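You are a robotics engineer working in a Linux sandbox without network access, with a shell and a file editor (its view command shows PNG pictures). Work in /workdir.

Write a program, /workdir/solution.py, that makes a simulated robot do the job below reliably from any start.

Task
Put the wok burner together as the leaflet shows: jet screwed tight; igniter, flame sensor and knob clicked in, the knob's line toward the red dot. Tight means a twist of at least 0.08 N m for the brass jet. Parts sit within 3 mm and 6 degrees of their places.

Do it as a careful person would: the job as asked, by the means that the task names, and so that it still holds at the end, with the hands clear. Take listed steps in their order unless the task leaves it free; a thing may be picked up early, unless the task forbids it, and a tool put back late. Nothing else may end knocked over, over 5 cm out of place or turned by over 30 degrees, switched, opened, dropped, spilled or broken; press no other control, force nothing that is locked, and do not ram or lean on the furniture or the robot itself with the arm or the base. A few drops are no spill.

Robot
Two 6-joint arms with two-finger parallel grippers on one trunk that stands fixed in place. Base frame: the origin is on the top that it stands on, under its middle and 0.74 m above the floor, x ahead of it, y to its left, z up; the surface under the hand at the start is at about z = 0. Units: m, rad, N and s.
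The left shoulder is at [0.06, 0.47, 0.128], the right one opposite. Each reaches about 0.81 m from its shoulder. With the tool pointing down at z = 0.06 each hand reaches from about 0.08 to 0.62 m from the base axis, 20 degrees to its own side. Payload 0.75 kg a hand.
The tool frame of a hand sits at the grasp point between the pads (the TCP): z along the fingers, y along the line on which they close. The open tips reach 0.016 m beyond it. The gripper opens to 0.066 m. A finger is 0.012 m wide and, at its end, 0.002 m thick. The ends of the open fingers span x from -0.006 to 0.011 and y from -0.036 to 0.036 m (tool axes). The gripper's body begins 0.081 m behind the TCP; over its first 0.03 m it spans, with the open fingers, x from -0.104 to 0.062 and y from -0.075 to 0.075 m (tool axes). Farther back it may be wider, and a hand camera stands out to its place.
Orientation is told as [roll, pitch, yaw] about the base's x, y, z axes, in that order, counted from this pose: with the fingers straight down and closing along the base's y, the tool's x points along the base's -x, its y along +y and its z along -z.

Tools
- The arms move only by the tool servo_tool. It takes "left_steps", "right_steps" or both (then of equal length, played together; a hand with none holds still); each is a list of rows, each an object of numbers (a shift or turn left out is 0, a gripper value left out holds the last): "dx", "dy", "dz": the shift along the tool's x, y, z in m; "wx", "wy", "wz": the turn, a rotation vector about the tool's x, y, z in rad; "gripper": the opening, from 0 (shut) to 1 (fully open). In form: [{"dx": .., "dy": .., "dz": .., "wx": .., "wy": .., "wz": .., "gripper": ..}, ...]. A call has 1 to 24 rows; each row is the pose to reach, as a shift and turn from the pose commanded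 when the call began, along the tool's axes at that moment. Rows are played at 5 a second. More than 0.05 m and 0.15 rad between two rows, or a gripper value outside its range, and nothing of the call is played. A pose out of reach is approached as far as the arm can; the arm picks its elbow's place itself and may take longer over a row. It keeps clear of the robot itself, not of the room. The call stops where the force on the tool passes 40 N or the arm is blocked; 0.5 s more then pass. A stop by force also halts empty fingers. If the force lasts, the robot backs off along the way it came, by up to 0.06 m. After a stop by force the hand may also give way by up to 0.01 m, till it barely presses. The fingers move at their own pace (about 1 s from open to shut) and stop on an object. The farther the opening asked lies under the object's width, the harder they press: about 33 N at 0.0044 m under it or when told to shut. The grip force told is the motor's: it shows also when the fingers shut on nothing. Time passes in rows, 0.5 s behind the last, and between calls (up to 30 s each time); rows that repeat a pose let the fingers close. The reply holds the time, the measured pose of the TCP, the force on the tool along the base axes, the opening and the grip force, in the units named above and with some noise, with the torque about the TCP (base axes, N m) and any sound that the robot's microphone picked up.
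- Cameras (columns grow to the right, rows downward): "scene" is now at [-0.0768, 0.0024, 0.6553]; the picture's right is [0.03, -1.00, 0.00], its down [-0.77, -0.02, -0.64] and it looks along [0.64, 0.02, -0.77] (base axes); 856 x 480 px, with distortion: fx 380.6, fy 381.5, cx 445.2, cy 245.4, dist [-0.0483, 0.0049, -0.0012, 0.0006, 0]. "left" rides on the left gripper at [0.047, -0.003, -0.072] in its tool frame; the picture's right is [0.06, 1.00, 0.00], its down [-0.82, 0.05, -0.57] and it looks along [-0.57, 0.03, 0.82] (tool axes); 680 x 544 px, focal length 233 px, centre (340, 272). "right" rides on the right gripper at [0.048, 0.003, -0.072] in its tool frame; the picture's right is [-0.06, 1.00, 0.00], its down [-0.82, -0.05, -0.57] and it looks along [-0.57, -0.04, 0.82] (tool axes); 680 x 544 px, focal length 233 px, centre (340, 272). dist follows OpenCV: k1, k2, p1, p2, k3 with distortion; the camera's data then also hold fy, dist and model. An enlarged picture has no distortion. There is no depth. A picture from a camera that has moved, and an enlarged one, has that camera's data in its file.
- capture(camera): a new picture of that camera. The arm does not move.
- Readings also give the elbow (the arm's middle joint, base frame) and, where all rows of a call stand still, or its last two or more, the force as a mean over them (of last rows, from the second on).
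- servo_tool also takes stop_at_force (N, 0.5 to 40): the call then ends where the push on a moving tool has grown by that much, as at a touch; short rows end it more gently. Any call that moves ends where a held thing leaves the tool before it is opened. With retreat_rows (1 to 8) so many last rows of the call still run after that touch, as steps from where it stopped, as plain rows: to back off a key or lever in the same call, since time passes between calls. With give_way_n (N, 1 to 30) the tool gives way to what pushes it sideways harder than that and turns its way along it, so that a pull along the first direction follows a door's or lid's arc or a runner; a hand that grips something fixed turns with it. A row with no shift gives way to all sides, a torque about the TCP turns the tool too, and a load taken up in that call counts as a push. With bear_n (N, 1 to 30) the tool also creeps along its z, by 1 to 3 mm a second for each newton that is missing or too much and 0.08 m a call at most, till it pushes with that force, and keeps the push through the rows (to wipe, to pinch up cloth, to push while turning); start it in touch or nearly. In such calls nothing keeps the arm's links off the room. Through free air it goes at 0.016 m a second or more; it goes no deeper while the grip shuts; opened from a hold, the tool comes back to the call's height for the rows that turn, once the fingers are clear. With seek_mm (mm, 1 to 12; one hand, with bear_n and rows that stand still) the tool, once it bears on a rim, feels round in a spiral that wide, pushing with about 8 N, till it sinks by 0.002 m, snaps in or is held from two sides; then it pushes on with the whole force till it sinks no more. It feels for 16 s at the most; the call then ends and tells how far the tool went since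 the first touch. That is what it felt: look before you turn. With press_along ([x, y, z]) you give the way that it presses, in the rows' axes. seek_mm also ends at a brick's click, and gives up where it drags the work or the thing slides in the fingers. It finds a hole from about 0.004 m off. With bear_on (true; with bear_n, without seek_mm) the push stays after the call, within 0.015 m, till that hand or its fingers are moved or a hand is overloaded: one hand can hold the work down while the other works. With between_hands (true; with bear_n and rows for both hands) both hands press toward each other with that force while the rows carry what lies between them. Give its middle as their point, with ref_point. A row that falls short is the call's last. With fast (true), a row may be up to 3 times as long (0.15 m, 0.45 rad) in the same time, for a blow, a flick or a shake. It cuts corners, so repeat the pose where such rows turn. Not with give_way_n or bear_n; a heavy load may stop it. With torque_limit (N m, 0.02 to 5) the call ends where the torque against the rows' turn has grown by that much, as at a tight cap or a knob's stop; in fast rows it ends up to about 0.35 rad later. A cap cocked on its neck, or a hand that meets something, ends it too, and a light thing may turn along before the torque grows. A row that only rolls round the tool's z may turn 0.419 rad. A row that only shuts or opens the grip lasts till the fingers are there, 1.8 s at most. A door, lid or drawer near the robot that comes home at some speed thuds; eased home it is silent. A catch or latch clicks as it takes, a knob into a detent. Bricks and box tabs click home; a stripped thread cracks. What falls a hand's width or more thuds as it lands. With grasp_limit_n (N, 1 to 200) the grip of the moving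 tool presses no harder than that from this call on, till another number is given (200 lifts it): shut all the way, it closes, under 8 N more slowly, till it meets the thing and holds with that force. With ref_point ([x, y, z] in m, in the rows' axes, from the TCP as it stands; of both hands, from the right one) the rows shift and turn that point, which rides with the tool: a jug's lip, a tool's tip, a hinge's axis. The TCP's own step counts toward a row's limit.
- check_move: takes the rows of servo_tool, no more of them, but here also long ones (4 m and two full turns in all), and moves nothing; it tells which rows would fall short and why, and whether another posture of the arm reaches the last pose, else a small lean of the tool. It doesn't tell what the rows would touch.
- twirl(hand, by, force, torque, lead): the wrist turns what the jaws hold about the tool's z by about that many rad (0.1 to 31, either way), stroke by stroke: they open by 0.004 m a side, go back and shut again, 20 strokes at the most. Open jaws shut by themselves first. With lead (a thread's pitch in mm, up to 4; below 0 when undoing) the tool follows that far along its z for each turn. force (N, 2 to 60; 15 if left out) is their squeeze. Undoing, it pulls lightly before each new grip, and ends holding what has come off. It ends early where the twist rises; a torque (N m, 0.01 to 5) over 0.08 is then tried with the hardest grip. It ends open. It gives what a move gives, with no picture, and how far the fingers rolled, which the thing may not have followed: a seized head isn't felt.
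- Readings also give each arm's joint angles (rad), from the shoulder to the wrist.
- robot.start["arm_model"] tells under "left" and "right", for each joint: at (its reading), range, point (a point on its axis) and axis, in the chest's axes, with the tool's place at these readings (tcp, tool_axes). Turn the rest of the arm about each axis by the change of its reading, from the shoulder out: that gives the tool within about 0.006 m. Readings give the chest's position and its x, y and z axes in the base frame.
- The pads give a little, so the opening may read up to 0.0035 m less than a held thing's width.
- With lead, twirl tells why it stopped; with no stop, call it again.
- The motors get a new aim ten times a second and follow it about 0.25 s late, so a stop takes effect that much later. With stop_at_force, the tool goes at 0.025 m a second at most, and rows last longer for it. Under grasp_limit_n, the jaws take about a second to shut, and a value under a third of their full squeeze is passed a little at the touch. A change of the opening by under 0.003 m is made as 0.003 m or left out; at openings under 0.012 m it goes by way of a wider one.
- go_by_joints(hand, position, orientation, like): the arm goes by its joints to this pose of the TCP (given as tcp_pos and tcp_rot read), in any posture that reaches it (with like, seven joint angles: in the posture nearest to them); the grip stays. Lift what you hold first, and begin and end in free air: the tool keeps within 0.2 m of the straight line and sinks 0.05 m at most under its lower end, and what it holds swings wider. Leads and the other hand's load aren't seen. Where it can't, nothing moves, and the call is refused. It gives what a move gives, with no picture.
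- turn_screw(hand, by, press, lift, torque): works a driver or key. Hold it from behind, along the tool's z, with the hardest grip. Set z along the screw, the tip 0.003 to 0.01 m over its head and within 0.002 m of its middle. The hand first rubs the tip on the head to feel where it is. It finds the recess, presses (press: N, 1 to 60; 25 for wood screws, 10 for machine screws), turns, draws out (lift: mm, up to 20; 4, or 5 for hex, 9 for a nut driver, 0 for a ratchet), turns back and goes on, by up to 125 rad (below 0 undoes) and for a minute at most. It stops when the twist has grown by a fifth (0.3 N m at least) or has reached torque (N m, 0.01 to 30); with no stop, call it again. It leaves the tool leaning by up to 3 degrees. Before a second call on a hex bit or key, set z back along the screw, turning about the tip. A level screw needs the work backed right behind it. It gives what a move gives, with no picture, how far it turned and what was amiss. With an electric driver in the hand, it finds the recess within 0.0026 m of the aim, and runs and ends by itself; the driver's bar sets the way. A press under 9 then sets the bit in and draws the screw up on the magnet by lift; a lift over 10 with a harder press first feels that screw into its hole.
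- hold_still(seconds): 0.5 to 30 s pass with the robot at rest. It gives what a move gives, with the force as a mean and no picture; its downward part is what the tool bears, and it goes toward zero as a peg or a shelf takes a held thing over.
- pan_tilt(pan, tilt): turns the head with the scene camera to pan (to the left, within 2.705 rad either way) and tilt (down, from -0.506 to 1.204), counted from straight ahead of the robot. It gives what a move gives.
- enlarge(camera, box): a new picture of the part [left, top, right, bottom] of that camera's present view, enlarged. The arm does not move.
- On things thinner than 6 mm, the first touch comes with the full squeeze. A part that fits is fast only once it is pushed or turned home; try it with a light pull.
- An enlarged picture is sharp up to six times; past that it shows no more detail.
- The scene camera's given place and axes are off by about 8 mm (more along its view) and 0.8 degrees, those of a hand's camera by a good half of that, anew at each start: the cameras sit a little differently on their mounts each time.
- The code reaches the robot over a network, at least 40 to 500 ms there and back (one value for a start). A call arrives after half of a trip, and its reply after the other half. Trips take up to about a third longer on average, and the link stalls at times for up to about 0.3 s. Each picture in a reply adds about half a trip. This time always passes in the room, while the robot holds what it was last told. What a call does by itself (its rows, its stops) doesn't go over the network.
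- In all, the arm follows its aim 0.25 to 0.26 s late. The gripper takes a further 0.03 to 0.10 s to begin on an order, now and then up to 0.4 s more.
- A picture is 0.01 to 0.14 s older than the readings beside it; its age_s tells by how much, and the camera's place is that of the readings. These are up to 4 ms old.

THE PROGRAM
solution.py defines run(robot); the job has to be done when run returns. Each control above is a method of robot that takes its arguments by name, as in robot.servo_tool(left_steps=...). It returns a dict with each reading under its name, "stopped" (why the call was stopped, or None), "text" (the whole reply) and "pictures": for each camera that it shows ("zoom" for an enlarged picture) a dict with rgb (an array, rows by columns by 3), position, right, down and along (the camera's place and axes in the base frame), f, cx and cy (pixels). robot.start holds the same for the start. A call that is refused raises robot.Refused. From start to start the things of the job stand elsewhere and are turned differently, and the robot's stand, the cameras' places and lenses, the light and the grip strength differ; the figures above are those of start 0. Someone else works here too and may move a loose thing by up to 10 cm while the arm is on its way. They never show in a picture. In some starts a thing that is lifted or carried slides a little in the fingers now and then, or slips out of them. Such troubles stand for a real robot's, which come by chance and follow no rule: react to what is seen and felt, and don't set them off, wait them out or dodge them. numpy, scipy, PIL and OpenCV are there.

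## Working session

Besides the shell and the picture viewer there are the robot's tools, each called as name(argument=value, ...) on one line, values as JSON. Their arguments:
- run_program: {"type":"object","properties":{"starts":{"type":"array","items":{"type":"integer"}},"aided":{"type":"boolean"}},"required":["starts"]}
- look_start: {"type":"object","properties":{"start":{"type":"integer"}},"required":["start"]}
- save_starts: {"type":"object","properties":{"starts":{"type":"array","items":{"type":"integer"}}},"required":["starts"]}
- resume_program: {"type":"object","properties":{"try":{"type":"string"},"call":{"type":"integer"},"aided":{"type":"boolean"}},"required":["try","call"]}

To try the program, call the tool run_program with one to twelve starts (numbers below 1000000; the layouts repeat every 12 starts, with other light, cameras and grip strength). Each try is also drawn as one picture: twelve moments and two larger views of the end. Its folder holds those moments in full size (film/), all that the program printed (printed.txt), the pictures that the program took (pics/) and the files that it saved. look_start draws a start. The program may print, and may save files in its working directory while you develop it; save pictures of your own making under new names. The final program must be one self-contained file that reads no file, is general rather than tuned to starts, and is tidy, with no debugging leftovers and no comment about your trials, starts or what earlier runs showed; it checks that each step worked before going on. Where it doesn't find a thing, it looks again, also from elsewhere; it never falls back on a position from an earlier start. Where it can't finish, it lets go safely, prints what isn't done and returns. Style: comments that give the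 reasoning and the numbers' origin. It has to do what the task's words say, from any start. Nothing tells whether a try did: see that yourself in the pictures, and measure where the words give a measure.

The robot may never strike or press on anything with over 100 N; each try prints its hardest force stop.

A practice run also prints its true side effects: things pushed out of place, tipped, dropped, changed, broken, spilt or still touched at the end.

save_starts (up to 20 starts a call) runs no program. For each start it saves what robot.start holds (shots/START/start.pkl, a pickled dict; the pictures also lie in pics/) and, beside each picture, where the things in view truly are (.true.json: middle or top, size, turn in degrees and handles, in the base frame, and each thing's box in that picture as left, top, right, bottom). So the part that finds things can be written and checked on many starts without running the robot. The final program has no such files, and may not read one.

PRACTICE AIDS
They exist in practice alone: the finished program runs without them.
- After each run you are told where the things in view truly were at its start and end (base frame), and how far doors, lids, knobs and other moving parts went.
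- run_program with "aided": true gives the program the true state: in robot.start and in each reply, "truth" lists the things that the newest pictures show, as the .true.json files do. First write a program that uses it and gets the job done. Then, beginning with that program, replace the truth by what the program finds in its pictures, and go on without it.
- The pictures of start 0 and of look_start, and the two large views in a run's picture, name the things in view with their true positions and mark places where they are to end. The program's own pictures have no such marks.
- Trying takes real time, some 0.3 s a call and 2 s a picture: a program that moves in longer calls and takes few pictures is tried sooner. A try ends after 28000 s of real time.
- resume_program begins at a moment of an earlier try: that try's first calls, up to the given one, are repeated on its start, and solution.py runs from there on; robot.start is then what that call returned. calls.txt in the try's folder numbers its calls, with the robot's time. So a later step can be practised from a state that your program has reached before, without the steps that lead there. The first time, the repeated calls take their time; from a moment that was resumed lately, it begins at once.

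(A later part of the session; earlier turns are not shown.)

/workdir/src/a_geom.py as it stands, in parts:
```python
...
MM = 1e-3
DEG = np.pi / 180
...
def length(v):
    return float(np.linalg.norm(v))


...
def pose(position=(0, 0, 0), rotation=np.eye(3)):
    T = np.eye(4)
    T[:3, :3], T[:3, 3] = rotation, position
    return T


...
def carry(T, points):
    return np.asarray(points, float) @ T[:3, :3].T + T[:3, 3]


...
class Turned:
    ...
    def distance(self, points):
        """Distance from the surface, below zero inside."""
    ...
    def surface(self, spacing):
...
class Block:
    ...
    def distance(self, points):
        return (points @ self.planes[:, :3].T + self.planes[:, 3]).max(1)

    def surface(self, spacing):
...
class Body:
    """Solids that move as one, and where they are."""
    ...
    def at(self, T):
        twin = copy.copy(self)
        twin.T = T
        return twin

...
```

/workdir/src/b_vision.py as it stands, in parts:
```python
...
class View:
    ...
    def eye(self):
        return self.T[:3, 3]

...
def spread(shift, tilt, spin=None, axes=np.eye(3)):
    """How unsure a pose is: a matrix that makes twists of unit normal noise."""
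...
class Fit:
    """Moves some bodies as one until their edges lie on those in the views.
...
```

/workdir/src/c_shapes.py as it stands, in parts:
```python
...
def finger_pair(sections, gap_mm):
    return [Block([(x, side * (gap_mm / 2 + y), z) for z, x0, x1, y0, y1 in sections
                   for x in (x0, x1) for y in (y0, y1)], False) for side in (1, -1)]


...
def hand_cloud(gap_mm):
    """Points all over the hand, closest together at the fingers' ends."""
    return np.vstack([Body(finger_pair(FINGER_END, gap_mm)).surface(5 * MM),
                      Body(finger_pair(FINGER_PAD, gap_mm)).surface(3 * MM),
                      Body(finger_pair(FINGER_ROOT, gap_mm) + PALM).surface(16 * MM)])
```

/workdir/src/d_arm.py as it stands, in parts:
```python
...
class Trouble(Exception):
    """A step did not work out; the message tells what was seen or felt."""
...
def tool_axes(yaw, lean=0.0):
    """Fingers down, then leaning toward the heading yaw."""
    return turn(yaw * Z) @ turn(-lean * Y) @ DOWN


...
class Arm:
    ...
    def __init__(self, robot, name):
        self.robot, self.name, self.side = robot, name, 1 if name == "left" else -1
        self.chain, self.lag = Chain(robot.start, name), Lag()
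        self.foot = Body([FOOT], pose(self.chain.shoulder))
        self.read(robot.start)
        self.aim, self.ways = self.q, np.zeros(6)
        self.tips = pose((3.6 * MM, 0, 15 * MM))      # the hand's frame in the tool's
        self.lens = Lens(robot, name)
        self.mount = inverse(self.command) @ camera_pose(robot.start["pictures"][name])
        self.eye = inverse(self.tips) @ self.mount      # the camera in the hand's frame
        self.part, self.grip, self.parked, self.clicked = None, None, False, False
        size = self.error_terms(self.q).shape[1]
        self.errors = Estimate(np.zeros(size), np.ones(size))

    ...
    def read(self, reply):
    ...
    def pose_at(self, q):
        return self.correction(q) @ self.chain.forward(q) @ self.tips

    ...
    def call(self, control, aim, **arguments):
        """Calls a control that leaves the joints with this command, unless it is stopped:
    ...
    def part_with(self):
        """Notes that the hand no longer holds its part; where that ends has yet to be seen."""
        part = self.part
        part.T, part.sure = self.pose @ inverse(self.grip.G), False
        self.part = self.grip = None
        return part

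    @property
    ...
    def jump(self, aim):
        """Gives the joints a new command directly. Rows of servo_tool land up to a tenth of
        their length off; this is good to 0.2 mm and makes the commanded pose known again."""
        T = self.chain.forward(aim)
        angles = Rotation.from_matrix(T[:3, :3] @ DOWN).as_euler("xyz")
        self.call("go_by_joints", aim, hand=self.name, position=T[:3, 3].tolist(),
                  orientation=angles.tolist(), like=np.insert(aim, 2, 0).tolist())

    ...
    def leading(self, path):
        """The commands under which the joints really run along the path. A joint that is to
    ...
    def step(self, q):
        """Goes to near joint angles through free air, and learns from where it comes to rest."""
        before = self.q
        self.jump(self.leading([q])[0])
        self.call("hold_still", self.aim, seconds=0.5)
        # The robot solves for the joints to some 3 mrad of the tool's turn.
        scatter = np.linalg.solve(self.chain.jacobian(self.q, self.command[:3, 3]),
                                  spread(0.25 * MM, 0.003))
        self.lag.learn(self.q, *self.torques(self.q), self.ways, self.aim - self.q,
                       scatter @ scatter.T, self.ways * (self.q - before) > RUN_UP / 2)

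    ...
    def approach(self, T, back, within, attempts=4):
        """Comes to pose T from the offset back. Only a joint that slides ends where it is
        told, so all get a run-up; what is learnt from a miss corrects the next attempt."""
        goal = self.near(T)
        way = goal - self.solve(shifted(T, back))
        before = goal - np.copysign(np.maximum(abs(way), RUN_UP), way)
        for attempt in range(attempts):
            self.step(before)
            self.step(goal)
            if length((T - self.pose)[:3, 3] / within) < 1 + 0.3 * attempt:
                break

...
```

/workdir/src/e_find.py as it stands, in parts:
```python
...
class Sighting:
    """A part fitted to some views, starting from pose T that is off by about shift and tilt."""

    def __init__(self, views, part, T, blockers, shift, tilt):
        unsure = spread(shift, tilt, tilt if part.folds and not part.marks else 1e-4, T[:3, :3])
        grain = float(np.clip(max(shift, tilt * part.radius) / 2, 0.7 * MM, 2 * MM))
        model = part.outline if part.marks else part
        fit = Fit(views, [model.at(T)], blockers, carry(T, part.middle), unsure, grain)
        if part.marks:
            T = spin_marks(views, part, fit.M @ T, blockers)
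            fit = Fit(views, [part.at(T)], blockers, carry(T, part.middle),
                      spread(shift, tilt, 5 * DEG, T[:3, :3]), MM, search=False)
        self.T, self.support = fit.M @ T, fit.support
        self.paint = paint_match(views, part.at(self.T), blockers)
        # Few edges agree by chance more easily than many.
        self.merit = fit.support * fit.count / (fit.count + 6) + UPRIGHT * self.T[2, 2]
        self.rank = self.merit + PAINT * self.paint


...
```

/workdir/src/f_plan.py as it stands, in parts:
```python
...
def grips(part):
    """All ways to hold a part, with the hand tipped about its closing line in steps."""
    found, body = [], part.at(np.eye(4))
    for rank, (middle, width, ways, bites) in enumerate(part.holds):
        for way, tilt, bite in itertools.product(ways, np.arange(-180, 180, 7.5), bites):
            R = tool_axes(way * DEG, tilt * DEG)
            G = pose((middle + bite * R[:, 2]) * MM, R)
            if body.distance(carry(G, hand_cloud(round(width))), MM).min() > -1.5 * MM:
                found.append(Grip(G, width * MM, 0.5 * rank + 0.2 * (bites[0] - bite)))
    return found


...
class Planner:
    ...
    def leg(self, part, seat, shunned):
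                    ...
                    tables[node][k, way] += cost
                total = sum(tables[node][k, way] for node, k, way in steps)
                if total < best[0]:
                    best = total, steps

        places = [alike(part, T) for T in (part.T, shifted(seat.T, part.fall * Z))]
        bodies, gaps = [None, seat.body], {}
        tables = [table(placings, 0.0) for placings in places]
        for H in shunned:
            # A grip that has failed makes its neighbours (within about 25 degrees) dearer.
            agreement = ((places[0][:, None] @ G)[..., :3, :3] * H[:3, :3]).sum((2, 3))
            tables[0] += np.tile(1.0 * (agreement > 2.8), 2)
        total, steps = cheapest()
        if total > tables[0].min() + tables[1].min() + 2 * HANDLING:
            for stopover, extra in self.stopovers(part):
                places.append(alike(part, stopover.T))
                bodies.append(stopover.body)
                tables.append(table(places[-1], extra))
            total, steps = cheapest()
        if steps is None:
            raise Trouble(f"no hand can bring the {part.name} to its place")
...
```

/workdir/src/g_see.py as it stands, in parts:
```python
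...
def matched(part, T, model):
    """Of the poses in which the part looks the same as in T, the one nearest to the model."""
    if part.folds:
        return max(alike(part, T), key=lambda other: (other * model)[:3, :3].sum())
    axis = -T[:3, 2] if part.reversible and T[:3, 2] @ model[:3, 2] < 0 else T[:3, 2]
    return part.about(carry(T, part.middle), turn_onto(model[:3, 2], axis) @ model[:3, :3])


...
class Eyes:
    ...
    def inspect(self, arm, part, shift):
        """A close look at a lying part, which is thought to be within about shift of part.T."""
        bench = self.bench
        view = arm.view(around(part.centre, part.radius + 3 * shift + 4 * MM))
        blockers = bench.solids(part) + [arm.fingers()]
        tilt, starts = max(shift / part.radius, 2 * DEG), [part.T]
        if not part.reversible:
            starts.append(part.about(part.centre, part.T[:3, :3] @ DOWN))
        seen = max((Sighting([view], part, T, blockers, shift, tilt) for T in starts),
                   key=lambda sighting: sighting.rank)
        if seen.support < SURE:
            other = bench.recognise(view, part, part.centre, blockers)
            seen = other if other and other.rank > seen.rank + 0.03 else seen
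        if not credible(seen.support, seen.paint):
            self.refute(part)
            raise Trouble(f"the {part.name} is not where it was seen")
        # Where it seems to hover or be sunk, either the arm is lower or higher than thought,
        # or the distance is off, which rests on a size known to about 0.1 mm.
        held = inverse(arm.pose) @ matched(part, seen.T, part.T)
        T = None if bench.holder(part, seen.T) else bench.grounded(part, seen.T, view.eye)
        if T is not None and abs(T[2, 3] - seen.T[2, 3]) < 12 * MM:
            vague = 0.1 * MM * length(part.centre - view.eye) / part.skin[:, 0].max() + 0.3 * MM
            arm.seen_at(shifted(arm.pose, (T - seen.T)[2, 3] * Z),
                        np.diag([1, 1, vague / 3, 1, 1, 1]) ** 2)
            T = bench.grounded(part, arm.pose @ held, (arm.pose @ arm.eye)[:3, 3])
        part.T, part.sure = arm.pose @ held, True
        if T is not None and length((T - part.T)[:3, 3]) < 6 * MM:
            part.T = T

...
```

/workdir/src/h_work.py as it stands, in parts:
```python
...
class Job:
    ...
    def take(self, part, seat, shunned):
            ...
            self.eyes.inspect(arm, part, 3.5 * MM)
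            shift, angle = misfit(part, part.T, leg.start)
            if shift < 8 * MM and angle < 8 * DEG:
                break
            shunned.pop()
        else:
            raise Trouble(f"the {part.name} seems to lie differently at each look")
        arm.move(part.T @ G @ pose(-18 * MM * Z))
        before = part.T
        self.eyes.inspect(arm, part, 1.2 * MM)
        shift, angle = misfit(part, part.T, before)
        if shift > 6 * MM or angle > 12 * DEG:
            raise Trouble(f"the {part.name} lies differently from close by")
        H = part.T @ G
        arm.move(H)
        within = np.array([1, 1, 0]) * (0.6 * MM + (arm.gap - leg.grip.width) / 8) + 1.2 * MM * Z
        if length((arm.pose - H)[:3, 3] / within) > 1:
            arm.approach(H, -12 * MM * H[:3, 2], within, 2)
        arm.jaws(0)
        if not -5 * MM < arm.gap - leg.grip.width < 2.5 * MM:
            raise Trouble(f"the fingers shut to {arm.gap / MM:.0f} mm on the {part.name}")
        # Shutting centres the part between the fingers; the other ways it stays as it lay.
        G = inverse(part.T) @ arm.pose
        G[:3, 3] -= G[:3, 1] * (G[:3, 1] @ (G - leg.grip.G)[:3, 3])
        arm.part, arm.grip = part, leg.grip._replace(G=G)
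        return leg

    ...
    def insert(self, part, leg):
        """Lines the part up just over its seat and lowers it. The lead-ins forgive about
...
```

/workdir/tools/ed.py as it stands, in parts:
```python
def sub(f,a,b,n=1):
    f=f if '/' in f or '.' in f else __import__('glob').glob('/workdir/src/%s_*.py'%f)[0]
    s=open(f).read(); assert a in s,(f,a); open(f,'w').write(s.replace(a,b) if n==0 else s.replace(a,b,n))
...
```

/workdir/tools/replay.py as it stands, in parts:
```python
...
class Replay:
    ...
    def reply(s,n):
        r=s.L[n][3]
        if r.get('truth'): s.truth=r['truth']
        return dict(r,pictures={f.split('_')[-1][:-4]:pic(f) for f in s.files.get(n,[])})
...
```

```bash
cd /workdir && cat src/c_shapes.py; cat /tmp/p2.py; cat tools/plans.py; cat tools/ed.py
```

```text
# ----------------------------------------------------------------------------- the kit
# Sizes in this section are in mm and were measured on the kit. The burner's frame has its
# origin on the steel top under the jet, x away from the knob and z up.

def ring(inner, outer, height, lead):
    """A ring whose bore is chamfered at both ends."""
    return Turned([(outer, 0), (outer, height), (inner + lead, height), (inner, height - lead),
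                   (inner, lead), (inner + lead, 0)])


def peg(radius, low, high, at=(0, 0)):
    return Turned([(0, low), (radius, low), (radius, high), (0, high)], at)


def slot(y, zs, angle=0.0, wider=0.0):
    """The four walls that take the post of a pan support."""
    x0, x1, y0, y1 = np.add((12.4, 16.1, 5.3, 9), wider)
    return [box(SLOT_R + side * np.array(xs), y + side * np.array(ys), zs, angle, creases=False)
            for xs, ys in (((x0, x1), (-y1, y1)), ((0.5 - x1, x1 - 0.5), (y0, y1))) for side in (1, -1)]


def place(x, y, z, angle=0.0):
    return pose(rotation=turn(angle * Z)) @ pose(np.array([x, y, z]) * MM)


SPINDLE_X, DOT_X, PIN_Y, SLOT_R, BOARD, TABLE = -115, -84, 69, 108, -45, -57
SLOT_ANGLES = np.array([135, 45, -45, -135]) * DEG
RACK_YS = (-190, -250, -310, -370)
SLOTS = [place(SLOT_R, 0, 0, angle) for angle in SLOT_ANGLES]
RACKS = [place(SLOT_R, y, BOARD) for y in RACK_YS]
# The red dot, the collar and stud in the middle, the spindle, two sockets and four slots.
FITTINGS = [
    peg(3.8, 0, 0.1, (DOT_X, 0)),
    Turned([(15.8, 0), (20.8, 0), (20.8, 5.1), (19.3, 6.6), (15.8, 6.6)]),
    Turned([(0, 0), (7.9, 0), (7.9, 3.7), (2.9, 3.7), (2.9, 11), (1.9, 12), (0, 12)]),
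    Turned([(0, 0), (8.1, 0), (8.1, 4.2), (7, 5.2), (2.9, 5.2), (2.9, 17.6), (1.7, 18.8),
            (0, 18.8)], (SPINDLE_X, 0)),
    *(Turned([(3, 0), (8, 0), (8, 13.7), (3.9, 13.7), (3, 12.6)], (0, y)) for y in (PIN_Y, -PIN_Y)),
    *(wall for angle in SLOT_ANGLES for wall in slot(0, (0, 17.3), angle))]
# The burner's base; the board under it and the table.
BASE = box((-150, 125), (-125, 125), (BOARD, 0))
TOPS = [Block([(x, side * y, z) for x, y in ((-183, 426), (-179, 430), (152, 430), (156, 426))
               for side in (1, -1) for z in (TABLE, BOARD)]),
        box((-600, 400), (-620, 620), (-100, TABLE))]
# On the board: the supports' racks, two holders and the bezel's rails.
STANDS = [*(wall for y in RACK_YS for wall in slot(y, (BOARD, BOARD + 13.8), wider=0.35)),
          *(peg(9, BOARD, BOARD + 14, (-132, y)) for y in (-250, -310)),
          *(box((-67, -17), (y - 3, y + 3), (BOARD, BOARD + 8)) for y in (-363, -387))]
# Out of bounds: the room of the leaflet behind the base, and all beyond the table's edges.
BOUNDS = [Block([(x, y, z) for y in (-270, 255)
                 for x, z in ((174, TABLE), (340, TABLE), (340, 270), (220, 270))]),
          box((400, 500), (-660, 660), (TABLE, 270)),
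          *(box((-200, 500), (side * 660, side * 760), (TABLE, 270)) for side in (1, -1))]


class Part(Body):
    """A loose part. Its frame has the origin in the middle of its foot.

    mass: in kg, from its size and metal. seats: where it belongs, in the burner's frame.
    depth: how far it is led into its seat; fall: how far it then slides on by itself.
    holds: where fingers can take it, each (middle, width, ways, bites), with the hand's yaws
    in degrees and how far the tips may reach past that middle. marks: what shows its turn,
    which repeats folds times (0: it is round). rests: the tilts at which it lies still.
    """

    def __init__(self, name, colour, mass, solids, seats, depth, holds, marks=(), folds=0,
                 rests=(0, 180), reversible=False, fastening=None, fall=0):
        super().__init__(list(solids) + list(marks))
        self.name, self.colour, self.seats, self.holds = name, colour, seats, holds
        self.depth, self.folds, self.rests = depth * MM, folds, np.array(rests) * DEG
        self.reversible, self.fastening, self.mass, self.fall = reversible, fastening, mass, fall * MM
        self.slack = 5 * MM * bool(fastening)       # how proud it may stand till it is fastened
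        self.marks = Body(marks, spacing=MM) if marks else None
        self.skin = self.surface(4 * MM)
        self.coat = self.skin[np.hypot(*self.skin[:, :2].T) > 4 * MM]       # but for bare steel pins
        self.middle = (self.skin.min(0) + self.skin.max(0)) / 2
        self.radius = np.linalg.norm(self.skin - self.middle, axis=1).max()
        self.spacing = float(np.clip(self.radius / 20, 0.8 * MM, 2 * MM))
        self.outline = Body(solids, spacing=2 * self.spacing)
        self.sure = False       # whether T was seen clearly, or is a guess
        self.seat, self.fast = None, False      # the seat that it has been seen in; fastened?

    @property
    def centre(self):
        return carry(self.T, self.middle)

    def about(self, centre, R):
        return pose(centre - R @ self.middle, R)


def kit():
    """The parts in the leaflet's order."""
    pin = [Turned([(0, 0), (2, 0), (3, 1), (3, 12.1), (6, 12.1), (6, 31), (5, 32), (1.9, 32),
                   (1.9, 41), (1, 41.8), (0, 41.8)])]
    pin_holds = [((0, 0, 22), 12, [0], (3.5, 2, 0.6)), *(((0, 0, z), 12, [0], [2]) for z in (15, 29))]
    support = [Block([(x, y, z) for y in (-5, 5) for x, z in outline], False) for outline in (
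        ((-11, 0), (11, 0), (12, 1), (12, 64), (-12, 64), (-12, 1)),
        ((12, 64), (12, 75.8), (9.8, 78), (-60.8, 78), (-62, 76.8), (-62, 70.5), (-60.8, 69.3),
         (-30, 64)))]
    support_holds = [((-6, 0, 68), 10, (0, 180), [8]),
                     *(((0, 0, z), 24, (90, -90), (5, 1, -1)) for z in (47, 36))]
    return [
        Part("jet", "brass", 0.03,
             [Turned([(3.6, 0), (8.9, 0), (8.9, 13), (8, 13), (4, 17), (0, 17), (0, 10), (3, 10),
                      (3, 0.6)])],
             [place(0, 0, 3.6)], 8.4, [((0, 0, 7.5), 17.6, [0], (3.5, 1.5))], rests=(0, 90, 180),
             fastening="thread"),
        Part("igniter", "white", 0.01, pin, [place(0, PIN_Y, 1.1)], 12.7, pin_holds, rests=[90],
             fastening="click"),
        Part("flame sensor", "copper", 0.02, pin, [place(0, -PIN_Y, 1.1)], 12.7, pin_holds, rests=[90],
             fastening="click"),
        Part("mixing tube", "grey", 0.1, [ring(21.1, 26, 26, 1)], [place(0, 0, 0)], 7,
             [((0, 0, 16), 52, [0], [6])], rests=(0, 90), reversible=True),
        Part("burner head", "grey", 0.25,
             [Turned([(10.8, 0), (19.5, 0), (20.5, 1), (20.5, 7), (26.1, 7), (26.1, 13),
                      (15.1, 13), (15.1, 22.2), (14, 23.4), (10.8, 23.4)]),
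              Turned([(37.8, 7), (56, 7), (56, 13), (42.4, 13), (42.4, 17.6),
                      (41.2, 18.8), (37.8, 18.8)])],
             [place(0, 0, 19)], 7, [((0, 0, 19), 30.2, range(0, 120, 15), (4, 2.5))], folds=3,
             marks=[box((-37.7, -25.8), (-4.9, 4.9), (7.5, 12.2), k * 120 * DEG) for k in range(3)]),
        # Its weight levers this ring out of a shallow grip, and in a deep one the inner
        # finger meets the head's collar before the ring is down.
        Part("flame ring", "brass", 0.45, [ring(43, 56, 13, 1)], [place(0, 0, 32)], 0.5,
             [((0, 49.5, 10), 13, (0, 180), [6.5])], rests=[0], reversible=True, fall=5.5),
        Part("cover ring", "black", 0.3,
             [Turned([(38, 0), (41, 0), (42.3, 1), (42.3, 5.8), (58, 5.8), (58, 9.9), (56, 11.9),
                      (40, 11.9), (38, 9.9)])],
             [place(0, 0, 39.2)], 6, [((0, 48, 8), 20, (0, 180), [5])]),
        Part("crown", "brass", 0.1, [ring(15.3, 21, 18, 1)], [place(0, 0, 32)], 10.5,
             [((0, 0, 12), 42, [0], (5, 3))], rests=(0, 90),
             reversible=True),
        Part("centre disc", "black", 0.1,
             [Turned([(0, 0), (13.8, 0), (14.8, 1), (14.8, 5), (23, 5), (23, 10.2), (20.8, 12.4),
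                      (0, 13.7)])],
             [place(0, 0, 45)], 5, [((0, 0, 7.5), 46, [0], (4.5, 3))]),
        *(Part("pan support", "black", 0.17, support, SLOTS, 17.5, support_holds, folds=1,
               rests=(0, 90)) for _ in SLOTS),
        Part("bezel", "green", 0.01, [ring(8.4, 23, 5, 0.7)], [place(SPINDLE_X, 0, 0)], 19,
             [((0, 0, 3), 46, [0], (1.8, 0.8, -0.3))], rests=[0], reversible=True),
        Part("knob", "black", 0.02,
             [Turned([(3, 0), (17, 0), (17, 20), (15, 22), (0, 22), (0, 15), (3, 15)])],
             [place(SPINDLE_X, 0, 5.2)], 14, [((0, 0, 12), 34, range(0, 360, 15), [6])], folds=1,
             marks=[box((1.5, 15), (-1.5, 1.5), (22, 22.2))], rests=(0, 90, 180), fastening="click")]


# The hand's frame has its origin midway between the fingertips and the axes of the tool.
OPEN = 0.066
# Sections of a finger: z, x from and to, y from and to (counted from the tip's inner face).
FINGER_END = (0, -4.9, 4.9, -0.2, 1.4), (-45, -23.5, 15.5, 5.1, 16.8)
FINGER_PAD = (1, -6, 6, 0, 1.6), (-12, -9.9, 7.7, 1.2, 5.5)     # as felt: 1 mm more than is seen
FINGER_ROOT = ((-42, -23.5, 16, 4, 18), (-62, -32, 29, 4, 28), (-75, -32, 29, 5, 29),
               (-97, -23, 21, 5, 29))
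# The fingers' rail, the two cameras and the wrist, with a little to spare.
PALM = [box((-34, 26), (-76, 76), (-124, -94)), box((20, 62), (-13, 13), (-101, -76)),
        box((-108, -52), (-23, 23), (-158, -106)), box((-54, 22), (-24, 24), (-245, -120))]
# The least room that the robot keeps around an arm's foot, from the shoulder.
FOOT = Turned([(0, -128), (97, -128), (97, -28), (70, 40), (0, 40)])
MAST = peg(90, 0, 600, (-110, 0))       # and that around the head's mast, in the base frame


@functools.lru_cache(None)
def finger_pair(sections, gap_mm):
    return [Block([(x, side * (gap_mm / 2 + y), z) for z, x0, x1, y0, y1 in sections
                   for x in (x0, x1) for y in (y0, y1)], False) for side in (1, -1)]


def fingers(gap):
    return [piece for sections in (FINGER_END, FINGER_ROOT)
            for piece in finger_pair(sections, round(gap / MM))]


@functools.lru_cache(None)
def hand_cloud(gap_mm):
    """Points all over the hand, closest together at the fingers' ends."""
    return np.vstack([Body(finger_pair(FINGER_END, gap_mm)).surface(5 * MM),
                      Body(finger_pair(FINGER_PAD, gap_mm)).surface(3 * MM),
                      Body(finger_pair(FINGER_ROOT, gap_mm) + PALM).surface(16 * MM)])
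import sys; sys.argv=sys.argv[:1]
exec(open('/workdir/tools/plans.py').read())
job,arm,p,views=redo('027_start154',1109)
t=time.time(); seat=job.bench.free(p,p.seats)[0]
try: job.planner.leg(p,seat,[])
except Trouble as e: print(e)
print(time.time()-t)
show('027_start154',[1109],1)
# dev: plans for all layouts from logged overviews
__name__='x'; exec(open('/workdir/tools/replay.py').read())
Arm.may_go=lambda s,T:s.foot.distance(carry(T,hand_cloud(24)),.05).min()>8*MM
def layout(k):
    run='024_start%d'%(132+k); rec=records('/workdir/runs/'+run)[0]
    job,_,_=setup(run,rec[1],(rec[2],)); p=job.bench.parts[2]
    if k in(2,9,11):
        t=[t for t in D.robot.start['truth'] if 'sensor' in t['name']][0]
        p.T=p.about(np.array(t['centre'])-D.base+job.bench.stands.T[:3,3],turn(t['yaw']*DEG*Z)@turn(-np.pi/2*Y))
    return job
if len(sys.argv)>1:
  for k in map(int,sys.argv[1].split(',')):
    job=layout(k); print('LAYOUT',k); D.out=open('/dev/null','w'); P=job.planner
    for p in job.bench.parts:
        seat=job.bench.free(p,p.seats)[0]
        if len(sys.argv)<3 or any(w in p.name for w in sys.argv[2:]):
            t=time.time(); txt=p.name
            try:
                leg=P.leg(p,seat,[]); txt=legtext(P,leg,p)+' %.1fs'%(time.time()-t); t=time.time(); a=leg.arm; G=leg.grip.G
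                a.q=a.solve(job.parking(a)); n=[len(P.route(a,leg.start@G@pose(-BACK*Z),leg.grip.gaps[0]))]
                a.q=a.solve(shifted(leg.start@G,(job.bench.rim(p,p.T)+ABOVE)*Z)); a.part,a.grip=p,leg.grip
                n+=[len(P.route(a,job.hand_over(leg,job.bench.rim(p,leg.goal.T)+ABOVE),leg.grip.width))]
                print('  ',txt,n,'%.1fs'%(time.time()-t))
            except Trouble as e: print('  ',txt,'!!',e)
            for a in job.arms: a.part=a.grip=None; a.q=a.solve(job.parking(a))
        p.T=seat.T; p.seat=seat
def sub(f,a,b,n=1):
    f=f if '/' in f or '.' in f else __import__('glob').glob('/workdir/src/%s_*.py'%f)[0]
    s=open(f).read(); assert a in s,(f,a); open(f,'w').write(s.replace(a,b) if n==0 else s.replace(a,b,n))
def between(f,a,b,new):
    f=f if '/' in f or '.' in f else __import__('glob').glob('/workdir/src/%s_*.py'%f)[0]
    s=open(f).read(); i=s.index(a); j=s.index(b,i) if b else len(s); open(f,'w').write(s[:i]+new+s[j:])
```

```bash
cd /workdir && cat src/b_vision.py; grep -n "^def spread" -A12 src/a_geom.py; cat tools/cmp.py
```

```text
# ----------------------------------------------------------------------------- pictures

DIRECTIONS = 8      # edge directions that are told apart in the coarse search
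EDGE = 0.045        # slope of the log colour per pixel at which an edge counts half


def camera_pose(picture):
    axes = np.c_[picture["right"], picture["down"], picture["along"]]
    return pose(picture["position"], Rotation.from_matrix(axes).as_matrix())


class View:
    """A picture without distortion and the best known pose T of its camera."""

    def __init__(self, picture, T):
        self.rgb, self.f, self.T = np.asarray(picture["rgb"]), picture["f"], T
        # The cameras count from the corner of the first pixel, arrays from its middle.
        self.centre = np.array([picture["cx"], picture["cy"]]) - 0.5
        self.size = np.array(self.rgb.shape[1::-1])
        # In logarithms an edge is as strong in the shade as in the light; the added
        # constant keeps the grain of black areas down.
        self.levels = [np.log(cv2.GaussianBlur(self.rgb.astype(np.float32), (0, 0), 0.8) + 30)]
        self.responses = {}

    @property
    def eye(self):
        return self.T[:3, 3]

    def level(self, k):
        """The picture halved k times."""
        while len(self.levels) <= k:
            self.levels.append(cv2.pyrDown(self.levels[-1]))
        return self.levels[k]

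    def project(self, points):
        local = carry(inverse(self.T), points)
        depth = np.maximum(local[..., 2], 1e-4)
        return self.f * local[..., :2] / depth[..., None] + self.centre, depth

    def rays(self, pixels):
        flat = (np.atleast_2d(pixels) - self.centre) / self.f
        return unit(np.c_[flat, np.ones(len(flat))]) @ self.T[:3, :3].T

    def shows(self, points, margin=3):
        pixels, depth = self.project(points)
        return (depth > 0.02) & ((pixels > margin) & (pixels < self.size - 1 - margin)).all(-1)

    def response(self, k):
        """For each direction a map from 0 to 1: is there an edge with that normal close by?"""
        if k not in self.responses:
            gx, gy = (cv2.Sobel(self.level(k), -1, *d, scale=1 / 8) for d in ((1, 0), (0, 1)))
            xx, yy, xy = (gx * gx).sum(2), (gy * gy).sum(2), (gx * gy).sum(2)
            maps = []
            for angle in np.arange(DIRECTIONS) * 2 * np.pi / DIRECTIONS:
                match = (float(np.cos(angle)) * (xx - yy) + float(np.sin(angle)) * 2 * xy)
                match = (match / (xx + yy + EDGE ** 2)).clip(0) ** 2
                match[[0, -1]], match[:, [0, -1]] = 0, 0
                maps.append(match)
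            self.responses[k] = np.array(maps)
        return self.responses[k]


class Lens:
    """Takes whole or enlarged pictures with one camera."""

    def __init__(self, robot, name):
        self.robot, self.name = robot, name
        self.frame = View(robot.start["pictures"][name], None)

    def shoot(self, T, points=None):
        """With points: enlarged till they just fit, as seen from camera pose T, by six at most."""
        if points is None:
            return self.robot.capture(camera=self.name)["pictures"][self.name]
        self.frame.T, size = T, self.frame.size
        pixels = self.frame.project(points)[0].clip(0, size)
        half = size * np.clip((np.ptp(pixels, axis=0) / size).max(), 1 / 6, 1) / 2
        middle = ((pixels.min(0) + pixels.max(0)) / 2).clip(half, size - half)
        area = np.r_[middle - half, middle + half].round().astype(int).tolist()
        return self.robot.enlarge(camera=self.name, box=area)["pictures"]["zoom"]


class Trace:
    """The edges of some bodies as one view should show them, and how they move in it
    when the bodies move by a twist about the pivot."""

    def __init__(self, view, bodies, blockers, pivot):
        self.view = view
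        parts = [body.edges(view.eye) for body in bodies]
        points, tangents, outward = (np.vstack(column) for column in zip(*parts))
        keep = np.flatnonzero(view.shows(points))
        for body in list(bodies) + list(blockers):
            rays = unit(view.eye - points[keep])
            # Started a little off the surface, or an edge would hide itself.
            starts = points[keep] + 0.3 * MM * rays + 0.05 * MM * outward[keep]
            # The last 35 mm before a hand's camera are its own housing.
            free = np.linalg.norm(view.eye - starts, axis=1) - 35 * MM
            keep = keep[body.cut(starts, rays) > free]
        self.points, self.tangents, self.outward = points[keep], tangents[keep], outward[keep]
        # An edge counts by its length in the picture. An outline nearly always shows;
        # whether a crease does is up to the light.
        lengths = np.linalg.norm(np.cross(self.tangents, unit(self.points - view.eye)), axis=1)
        self.weights = lengths * np.where(self.outward.any(1), 1, 0.35) + 1e-6
        self.place(np.eye(4), pivot)

    def place(self, M, pivot):
        view, points = self.view, carry(M, self.points)
        self.pixels, depth = view.project(points)
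        self.scale = view.f / depth
        right, down, along = view.T[:3, :3].T
        flat = (self.pixels - view.centre) / view.f
        by_shift = (np.array([right, down]) - flat[..., None] * along) * self.scale[:, None, None]
        by_turn = np.cross((points - carry(M, pivot))[:, None], by_shift)
        self.rates = np.concatenate([by_shift, by_turn], axis=2)
        tangents = np.einsum("nij,nj->ni", by_shift, self.tangents @ M[:3, :3].T)
        self.normals = unit(tangents[:, ::-1] * [1, -1])

    def scores(self, twists, grain, most=250):
        """For each twist the share of edge points that land within about grain (m) of an
        edge of their own direction."""
        some = np.linspace(0, len(self.points) - 1, min(most, len(self.points))).astype(int)
        k = int(np.clip(np.round(np.log2(np.median(self.scale) * grain / 1.5)), 0, 4))
        maps = self.view.response(k)
        normals = self.normals[some]
        direction = np.round(np.arctan2(normals[:, 1], normals[:, 0]) / np.pi * DIRECTIONS)
        pixels = self.pixels[some, :, None] + self.rates[some] @ twists.T
        u, v = (pixels / 2 ** k + 0.5).astype(np.int32).transpose(1, 0, 2)
        found = maps[direction.astype(int)[:, None] % DIRECTIONS,
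                     v.clip(0, maps.shape[1] - 1), u.clip(0, maps.shape[2] - 1)]
        return self.weights[some] @ found / self.weights[some].sum()

    def measure(self, reach):
        """Looks along each point's normal for the likeliest edge within about reach (m).
        Gives its offset and the reach in pixels, and its strength from 0 to 1."""
        reach = np.maximum(self.scale * reach, 1.0)
        k = int(np.clip(np.log2(np.median(reach) / 2.5), 0, 3))
        steps = np.arange(-12, 13)
        sideways = self.normals[:, ::-1] * [1, -1]
        strips = []
        for side in (-1.5, 0, 1.5):
            at = ((self.pixels / 2 ** k + side * sideways)[:, None]
                  + steps[:, None] * self.normals[:, None]).astype(np.float32)
            strips.append(cv2.remap(self.view.level(k), at[..., 0], at[..., 1],
                                    cv2.INTER_LINEAR, borderMode=cv2.BORDER_REPLICATE))
        mean = sum(strips) / 3
        across = np.linalg.norm(mean[:, 3:-1] - mean[:, 1:-3], axis=2) / 2
        lengthwise = np.linalg.norm(strips[2] - strips[0], axis=2)[:, 2:-2] / 3
        # The place is taken from the plain values: logarithms would push it to the dark side.
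        slope = np.linalg.norm(np.exp(mean[:, 2:]) - np.exp(mean[:, :-2]), axis=2)
        before, here, after = slope[:, :-2], slope[:, 1:-1], slope[:, 2:]
        peak = (here >= before) & (here > after)
        between = 0.5 * (after - before) / np.maximum(2 * here - before - after, 1e-9) * peak
        offsets = (steps[2:-2] + between) * 2 ** k
        strength = peak * across ** 2 / (across ** 2 + 4 * lengthwise ** 2 + EDGE ** 2)
        best = (strength * np.exp(-0.5 * (offsets / reach[:, None]) ** 2)).argmax(1)
        rows = np.arange(len(best))
        return offsets[rows, best], reach, strength[rows, best]


def spread(shift, tilt, spin=None, axes=np.eye(3)):
    """How unsure a pose is: a matrix that makes twists of unit normal noise."""
    tilt = np.broadcast_to(tilt, 2)
    S = np.zeros((6, 6))
    S[:3, :3] = axes * np.broadcast_to(shift, 3)
    S[3:, 3:] = axes * np.r_[tilt, tilt[0] if spin is None else spin]
    return S


class Fit:
    """Moves some bodies as one until their edges lie on those in the views.

    M is that motion, support the share of the visible edges that were found, and
    cover the covariance of the twist that is left about the pivot."""

    def __init__(self, views, bodies, blockers, pivot, unsure, grain=2 * MM, search=True):
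        self.pivot, self.unsure = pivot, unsure
        self.M, self.support, self.count = np.eye(4), 0.0, 0
        self.cover = unsure @ unsure.T
        traces = self.trace(views, bodies, blockers)
        if not traces:
            return
        starts = self.search(traces, grain) if search else [np.eye(4)]
        tried = [self.refine(traces, M, grain * np.array([1, 0.7, 0.5, 0.3])) for M in starts]
        self.M = max(tried, key=lambda result: result[1])[0]
        self.traces = self.trace(views, bodies, blockers)
        if self.traces:
            reaches = np.geomspace(max(grain / 2, 0.4 * MM), 0.25 * MM, 6)
            self.M, self.support, self.cover = self.refine(self.traces, self.M, reaches)
            self.count = sum(len(trace.points) for trace in self.traces)

    def trace(self, views, bodies, blockers):
        """The edges that show after the motion so far, carried back to before it."""
        moved, back = [body.at(self.M @ body.T) for body in bodies], inverse(self.M)
        traces = [Trace(view, moved, blockers, self.pivot) for view in views]
        for trace in traces:
            trace.points = carry(back, trace.points)
            trace.tangents = trace.tangents @ self.M[:3, :3]
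        return [trace for trace in traces if len(trace.points) >= 8]

    def search(self, traces, grain, count=2500, rounds=4, kept=4):
        """Tries random twists, breeds the best, and gives a few that differ."""
        random = np.random.default_rng(0)
        shares = np.sqrt([len(trace.points) for trace in traces])
        swarm = random.normal(size=(count, 6))
        for k in range(rounds):
            twists = swarm @ self.unsure.T
            coarse = grain * (2 if k < 2 else 1)
            merit = shares @ [trace.scores(twists, coarse) for trace in traces] / shares.sum()
            order = np.argsort(0.002 * (swarm ** 2).sum(1) - merit)
            parents = swarm[order[:40]]
            swarm = np.repeat(parents, count // 80, axis=0)
            swarm = np.r_[parents, swarm + 0.4 * 0.55 ** k * random.normal(size=swarm.shape)]
        moves = np.vstack([trace.rates / trace.scale[:, None, None] for trace in traces])[::5]
        chosen = [np.zeros(6)]
        for twist in twists[order[:150]]:
            if len(chosen) < kept and all(
                    np.sqrt(((moves @ (twist - other)) ** 2).sum(1).mean()) > grain / 2
                    for other in chosen):
                chosen.append(twist)
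        return [motion(twist, self.pivot) for twist in chosen]

    def refine(self, traces, M, reaches):
        """Least squares on the distances to the nearest edges, with a shrinking reach."""
        prior = np.linalg.inv(self.unsure @ self.unsure.T)
        for reach in reaches:
            H, g, found = prior.copy(), -prior @ twist_of(M, self.pivot), []
            for trace in traces:
                trace.place(M, self.pivot)
                offset, pixels, strength = trace.measure(reach)
                found.append(strength * np.exp(-0.5 * (offset / pixels) ** 2))
                J = np.einsum("ni,nij->nj", trace.normals, trace.rates)
                weighted = J.T * (found[-1] * strength / pixels ** 2)
                H, g = H + weighted @ J, g + weighted @ offset
            M = motion(np.linalg.solve(H, g), carry(M, self.pivot)) @ M
        weights = np.concatenate([trace.weights for trace in traces])
        return M, float(np.average(np.concatenate(found), weights=weights)), np.linalg.inv(H)


__name__='x'; exec(open('/workdir/tools/replay.py').read())
import io
def cmp(run,words,kinds=('inspect','measure')):
    for r in runlog(run)[2]:
        if r[2] in kinds:
            k=[x[1] for x in r[3] if isinstance(x,tuple) and x[0]=='part'][0]
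            if not any(w in KIT[k].name for w in words): continue
            job,rec,args=setup(run,r[1]); D.out=o=io.StringIO(); t=time.time()
            try: getattr(job.eyes,r[2])(*args)
            except Trouble as e: pass
            except AssertionError as e: print(r[1],'replay ends'); continue
            p=args[1]; old=r[5]['parts'][k][0]
            l=o.getvalue().strip().split('\n')[-1]
            print(r[1],r[2][:4],p.name[:6],re.sub(' +',' ',l[l.find(' at '):].split('inhand')[0])[:75],'%.2f/%d'%D.fits[-1],'d',None if old is None or p.T is None else tw(twist_of(p.T@inverse(old),p.centre)).round(1),'%.1fs'%(time.time()-t))
KIT=kit()
if len(sys.argv)>2: cmp(sys.argv[1],sys.argv[2].split(','),sys.argv[3].split(',') if len(sys.argv)>3 else ('inspect','measure'))
```

```bash
cd /workdir && python3 - <<'P'
import sys; sys.path.insert(0,'tools')
from ed import *
sub('f','''    """All ways to hold a part, with the hand tipped about its closing line in steps."""
    found, body = [], part.at(np.eye(4))
    for rank, (middle, width, ways, bites) in enumerate(part.holds):
''','''    """All ways to hold a part, with the hand tipped about its closing line in steps. The shut
    hand has to fit, and the open fingers have to come in past the rest of the part."""
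    found, body = [], part.at(np.eye(4))
    for rank, (middle, width, ways, bites) in enumerate(part.holds):
        ends = Body(finger_pair(FINGER_END, width + 12)).surface(3 * MM)
        shanks = np.vstack([ends - back * Z for back in np.linspace(0, BACK, 7)])
        shanks = shanks[shanks[:, 2] < -8 * MM]
''')
sub('f','''            if body.distance(carry(G, hand_cloud(round(width))), MM).min() > -1.5 * MM:
''','''            if body.distance(carry(G, hand_cloud(round(width))), MM).min() > -1.5 * MM and (
                    body.distance(carry(G, shanks), 3 * MM).min() > 2.5 * MM):
''')
sub('f','''        for H in shunned:
            # A grip that has failed makes its neighbours (within about 25 degrees) dearer.
            agreement = ((places[0][:, None] @ G)[..., :3, :3] * H[:3, :3]).sum((2, 3))
            tables[0] += np.tile(1.0 * (agreement > 2.8), 2)
''','''        # Each grip that has failed makes its neighbours (within about 25 degrees) much dearer.
        hands = (places[0][:, None] @ G)[..., :3, :3]
        failures = sum((np.tile((hands * H[:3, :3]).sum((2, 3)) > 2.8, 2) for H in shunned), 0)
        tables[0] += 2.5 ** failures - 1
''')
sub('d','''        """Goes to near joint angles through free air, and learns from where it comes to rest."""
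        before = self.q
        self.jump(self.leading([q])[0])
        self.call("hold_still", self.aim, seconds=0.5)
''','''        """Goes to near joint angles and, in free air, learns from where it comes to rest."""
        before = self.q
        self.jump(self.leading([q])[0])
        self.call("hold_still", self.aim, seconds=0.5)
        # In free air, friction reads as up to 6 N upward and the hand ends within 2.5 mm.
        # If it misses twice running without such a force, the fault is the model's.
        miss = length((self.pose_at(q) - self.pose)[:3, 3])
        self.touches = self.reply[self.name + "_ft_force"][2] > 9 or (miss > 5 * MM and not self.touches)
        if self.touches:
            return
''')
sub('d','''        self.part, self.grip, self.parked, self.clicked = None, None, False, False
''','''        self.part = self.grip = None
        self.parked = self.clicked = self.touches = False
''')
sub('d','''            if length((T - self.pose)[:3, 3] / within) < 1 + 0.3 * attempt:''','''            if self.touches or length((T - self.pose)[:3, 3] / within) < 1 + 0.3 * attempt:''')
sub('h','''        before = part.T
        self.eyes.inspect(arm, part, 1.2 * MM)
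''','''        if arm.touches:
            raise Trouble(f"the {arm.name} hand meets something on its way to the {part.name}")
        before = part.T
        self.eyes.inspect(arm, part, 1.2 * MM)
''')
sub('h','''        if length((arm.pose - H)[:3, 3] / within) > 1:
            arm.approach(H, -12 * MM * H[:3, 2], within, 2)
''','''        if length((arm.pose - H)[:3, 3] / within) > 1 and not arm.touches:
            arm.approach(H, -12 * MM * H[:3, 2], within, 2)
        if length((arm.pose - H)[:3, 3]) > 4.5 * MM:
            raise Trouble(f"the {arm.name} fingers do not get around the {part.name}")
''')
sub('e','''    """A part fitted to some views, starting from pose T that is off by about shift and tilt."""

    def __init__(self, views, part, T, blockers, shift, tilt):
        unsure = spread(shift, tilt, tilt if part.folds and not part.marks else 1e-4, T[:3, :3])
        grain''','''    """A part fitted to some views, starting from pose T that is off by about shift and tilt.
    steady: its slope is known, so it turns about the vertical alone."""

    def __init__(self, views, part, T, blockers, shift, tilt, steady=False):
        def unsure(spin):
            S = spread(shift, tilt, spin, T[:3, :3])
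            S[3:5] *= 0.01 if steady else 1
            return S

        grain''')
sub('e','''        fit = Fit(views, [model.at(T)], blockers, carry(T, part.middle), unsure, grain)
''','''        fit = Fit(views, [model.at(T)], blockers, carry(T, part.middle),
                  unsure(tilt if part.folds and not part.marks else 1e-4), grain)
''')
sub('e','''carry(T, part.middle),
                      spread(shift, tilt, 5 * DEG, T[:3, :3]), MM, search=False)''','''carry(T, part.middle), unsure(5 * DEG), MM, False)''')
sub('g','''        seen = max((Sighting([view], part, T, blockers, shift, tilt) for T in starts),
                   key=lambda sighting: sighting.rank)
''','''        seen = max((Sighting([view], part, T, blockers, shift, tilt) for T in starts),
                   key=lambda sighting: sighting.rank)
        # From straight above a slope hardly shows, so a new one has to fit clearly better.
        steady = Sighting([view], part, part.T, blockers, shift, tilt, steady=True)
        seen = seen if seen.rank > steady.rank + 0.03 else steady
''')
P
cat > /tmp/g.py <<'P'
__name__='x'; exec(open('/workdir/tools/replay.py').read())
for p in kit()[:10]+kit()[-2:]:
    t=time.time(); g=grips(p); body=p.at(np.eye(4)); n=0
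    for rank, (middle, width, ways, bites) in enumerate(p.holds):
        for way, tilt, bite in itertools.product(ways, np.arange(-180, 180, 7.5), bites):
            R = tool_axes(way * DEG, tilt * DEG); G = pose((middle + bite * R[:, 2]) * MM, R)
            if body.distance(carry(G, hand_cloud(round(width))), MM).min() > -1.5 * MM:
                n+=1
                if not any(np.allclose(G,x.G) for x in g) and way==list(ways)[0]: print('  lost',rank,tilt,bite,end=';')
    print('\n',p.name,n,len(g),'%.1f'%(time.time()-t))
P
python3 /tmp/g.py; grep -n "^def spread" -A3 src/b_vision.py >/dev/null; grep -n "def surface" -A22 src/a_geom.py | head -80
```

```text
 jet 96 96 0.1

 igniter 240 240 0.5

 flame sensor 240 240 0.5

 mixing tube 48 48 0.0
  lost 0 -60.0 2.5;  lost 0 -52.5 2.5;  lost 0 60.0 2.5;  lost 0 67.5 4;  lost 0 67.5 2.5;
 burner head 224 184 1.2
  lost 0 52.5 6.5;
 flame ring 44 42 0.1
  lost 0 52.5 5;
 cover ring 44 42 0.1

 crown 96 96 0.1

 centre disc 96 96 0.1
  lost 1 -60.0 5;  lost 1 -52.5 5;  lost 1 -52.5 1;  lost 1 -52.5 -1;  lost 1 -45.0 5;  lost 1 -45.0 1;  lost 1 -45.0 -1;  lost 1 -37.5 5;  lost 1 -37.5 -1;  lost 1 22.5 -1;  lost 1 45.0 -1;  lost 1 52.5 5;  lost 1 52.5 1;  lost 1 52.5 -1;  lost 1 60.0 5;  lost 1 60.0 1;  lost 1 60.0 -1;  lost 1 67.5 5;  lost 2 -37.5 5;  lost 2 -37.5 1;  lost 2 -37.5 -1;  lost 2 -30.0 5;  lost 2 -30.0 1;  lost 2 -30.0 -1;  lost 2 37.5 -1;  lost 2 45.0 5;  lost 2 45.0 1;  lost 2 45.0 -1;  lost 2 52.5 5;
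 pan support 556 498 2.1

 bezel 144 144 0.2

 knob 1152 1152 8.7
190:    def surface(self, spacing):
191-        circles = []
192-        for a, b in zip(self.a, self.b):
193-            for r, z in np.linspace(a, b, int(length(b - a) / spacing) + 1, False):
194-                angles = np.linspace(0, 2 * np.pi, int(2 * np.pi * r / spacing) + 4, False)
195-                if r > 0:
196-                    circles.append(np.c_[r * np.cos(angles), r * np.sin(angles), z + 0 * angles])
197-        return np.vstack(circles) + self.at
198-
199-
200-class Block:
201-    """The convex hull of some corners (mm)."""
202-
203-    def __init__(self, corners, creases=True):
204-        self.corners = np.array(corners, float) * MM
205-        hull = ConvexHull(self.corners)
206-        self.planes = np.unique(hull.equations.round(7), axis=0)
207-        self.middle = self.corners.mean(0)
208-        self.reach = np.linalg.norm(self.corners - self.middle, axis=1).max()
209-        self.triangles = self.corners[hull.simplices]
210-        self.lines = []
211-        for i, neighbours in enumerate(hull.neighbors):
212-            for k, j in enumerate(neighbours):
--
239:    def surface(self, spacing):
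240-        points = [self.corners]
241-        points += [np.linspace(p, q, int(length(q - p) / spacing) + 2) for p, q, *_ in self.lines]
242-        for triangle in self.triangles:
243-            n = int(np.ptp(triangle, axis=0).max() / spacing) + 1
244-            shares = [(i, j, n - i - j) for i in range(n + 1) for j in range(n + 1 - i)]
245-            points.append(np.array(shares) @ triangle / n)
246-        points = np.vstack(points)
247-        first = np.unique((points / spacing).round(), axis=0, return_index=True)[1]
248-        return points[np.union1d(first, np.arange(len(self.corners)))]
249-
250-
251-def box(xs, ys, zs, angle=0.0, **kind):
252-    return Block(np.array(list(itertools.product(xs, ys, zs))) @ turn(angle * Z).T, **kind)
253-
254-
255-class Body:
256-    """Solids that move as one, and where they are."""
257-
258-    def __init__(self, solids, T=None, spacing=1.5 * MM):
259-        self.solids, self.T, self.spacing = solids, T, spacing
260-        self.middles = np.array([solid.middle for solid in solids])
261-        self.reaches = np.array([solid.reach for solid in solids])
--
268:    def surface(self, spacing):
269-        return np.vstack([solid.surface(spacing) for solid in self.solids])
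270-
271-    def edges(self, eye):
272-        eye = carry(inverse(self.T), eye)
273-        found = [e for solid in self.solids for e in solid.edges(eye, self.spacing)]
274-        points, tangents, outward = (np.vstack(column) for column in zip(*found))
275-        R = self.T[:3, :3]
276-        return carry(self.T, points), tangents @ R.T, outward @ R.T
277-
278-    def cut(self, origins, rays):
279-        """For unit rays: the distance to the first surface."""
280-        origins, rays = carry(inverse(self.T), origins) + 0 * rays, rays @ self.T[:3, :3]
281-        along = (self.middles @ rays.T - (origins * rays).sum(1)).clip(0)
282-        passes = cdist(self.middles, origins, "sqeuclidean") - along ** 2
283-        near = passes <= 1.01 * self.reaches[:, None] ** 2
284-        first = np.full(len(rays), np.inf)
285-        for k in np.flatnonzero(near.any(1)):
286-            some = near[k]
287-            first[some] = np.minimum(first[some], self.solids[k].cut(origins[some], rays[some]))
288-        return first
289-
290-    def distance(self, points, limit):
```

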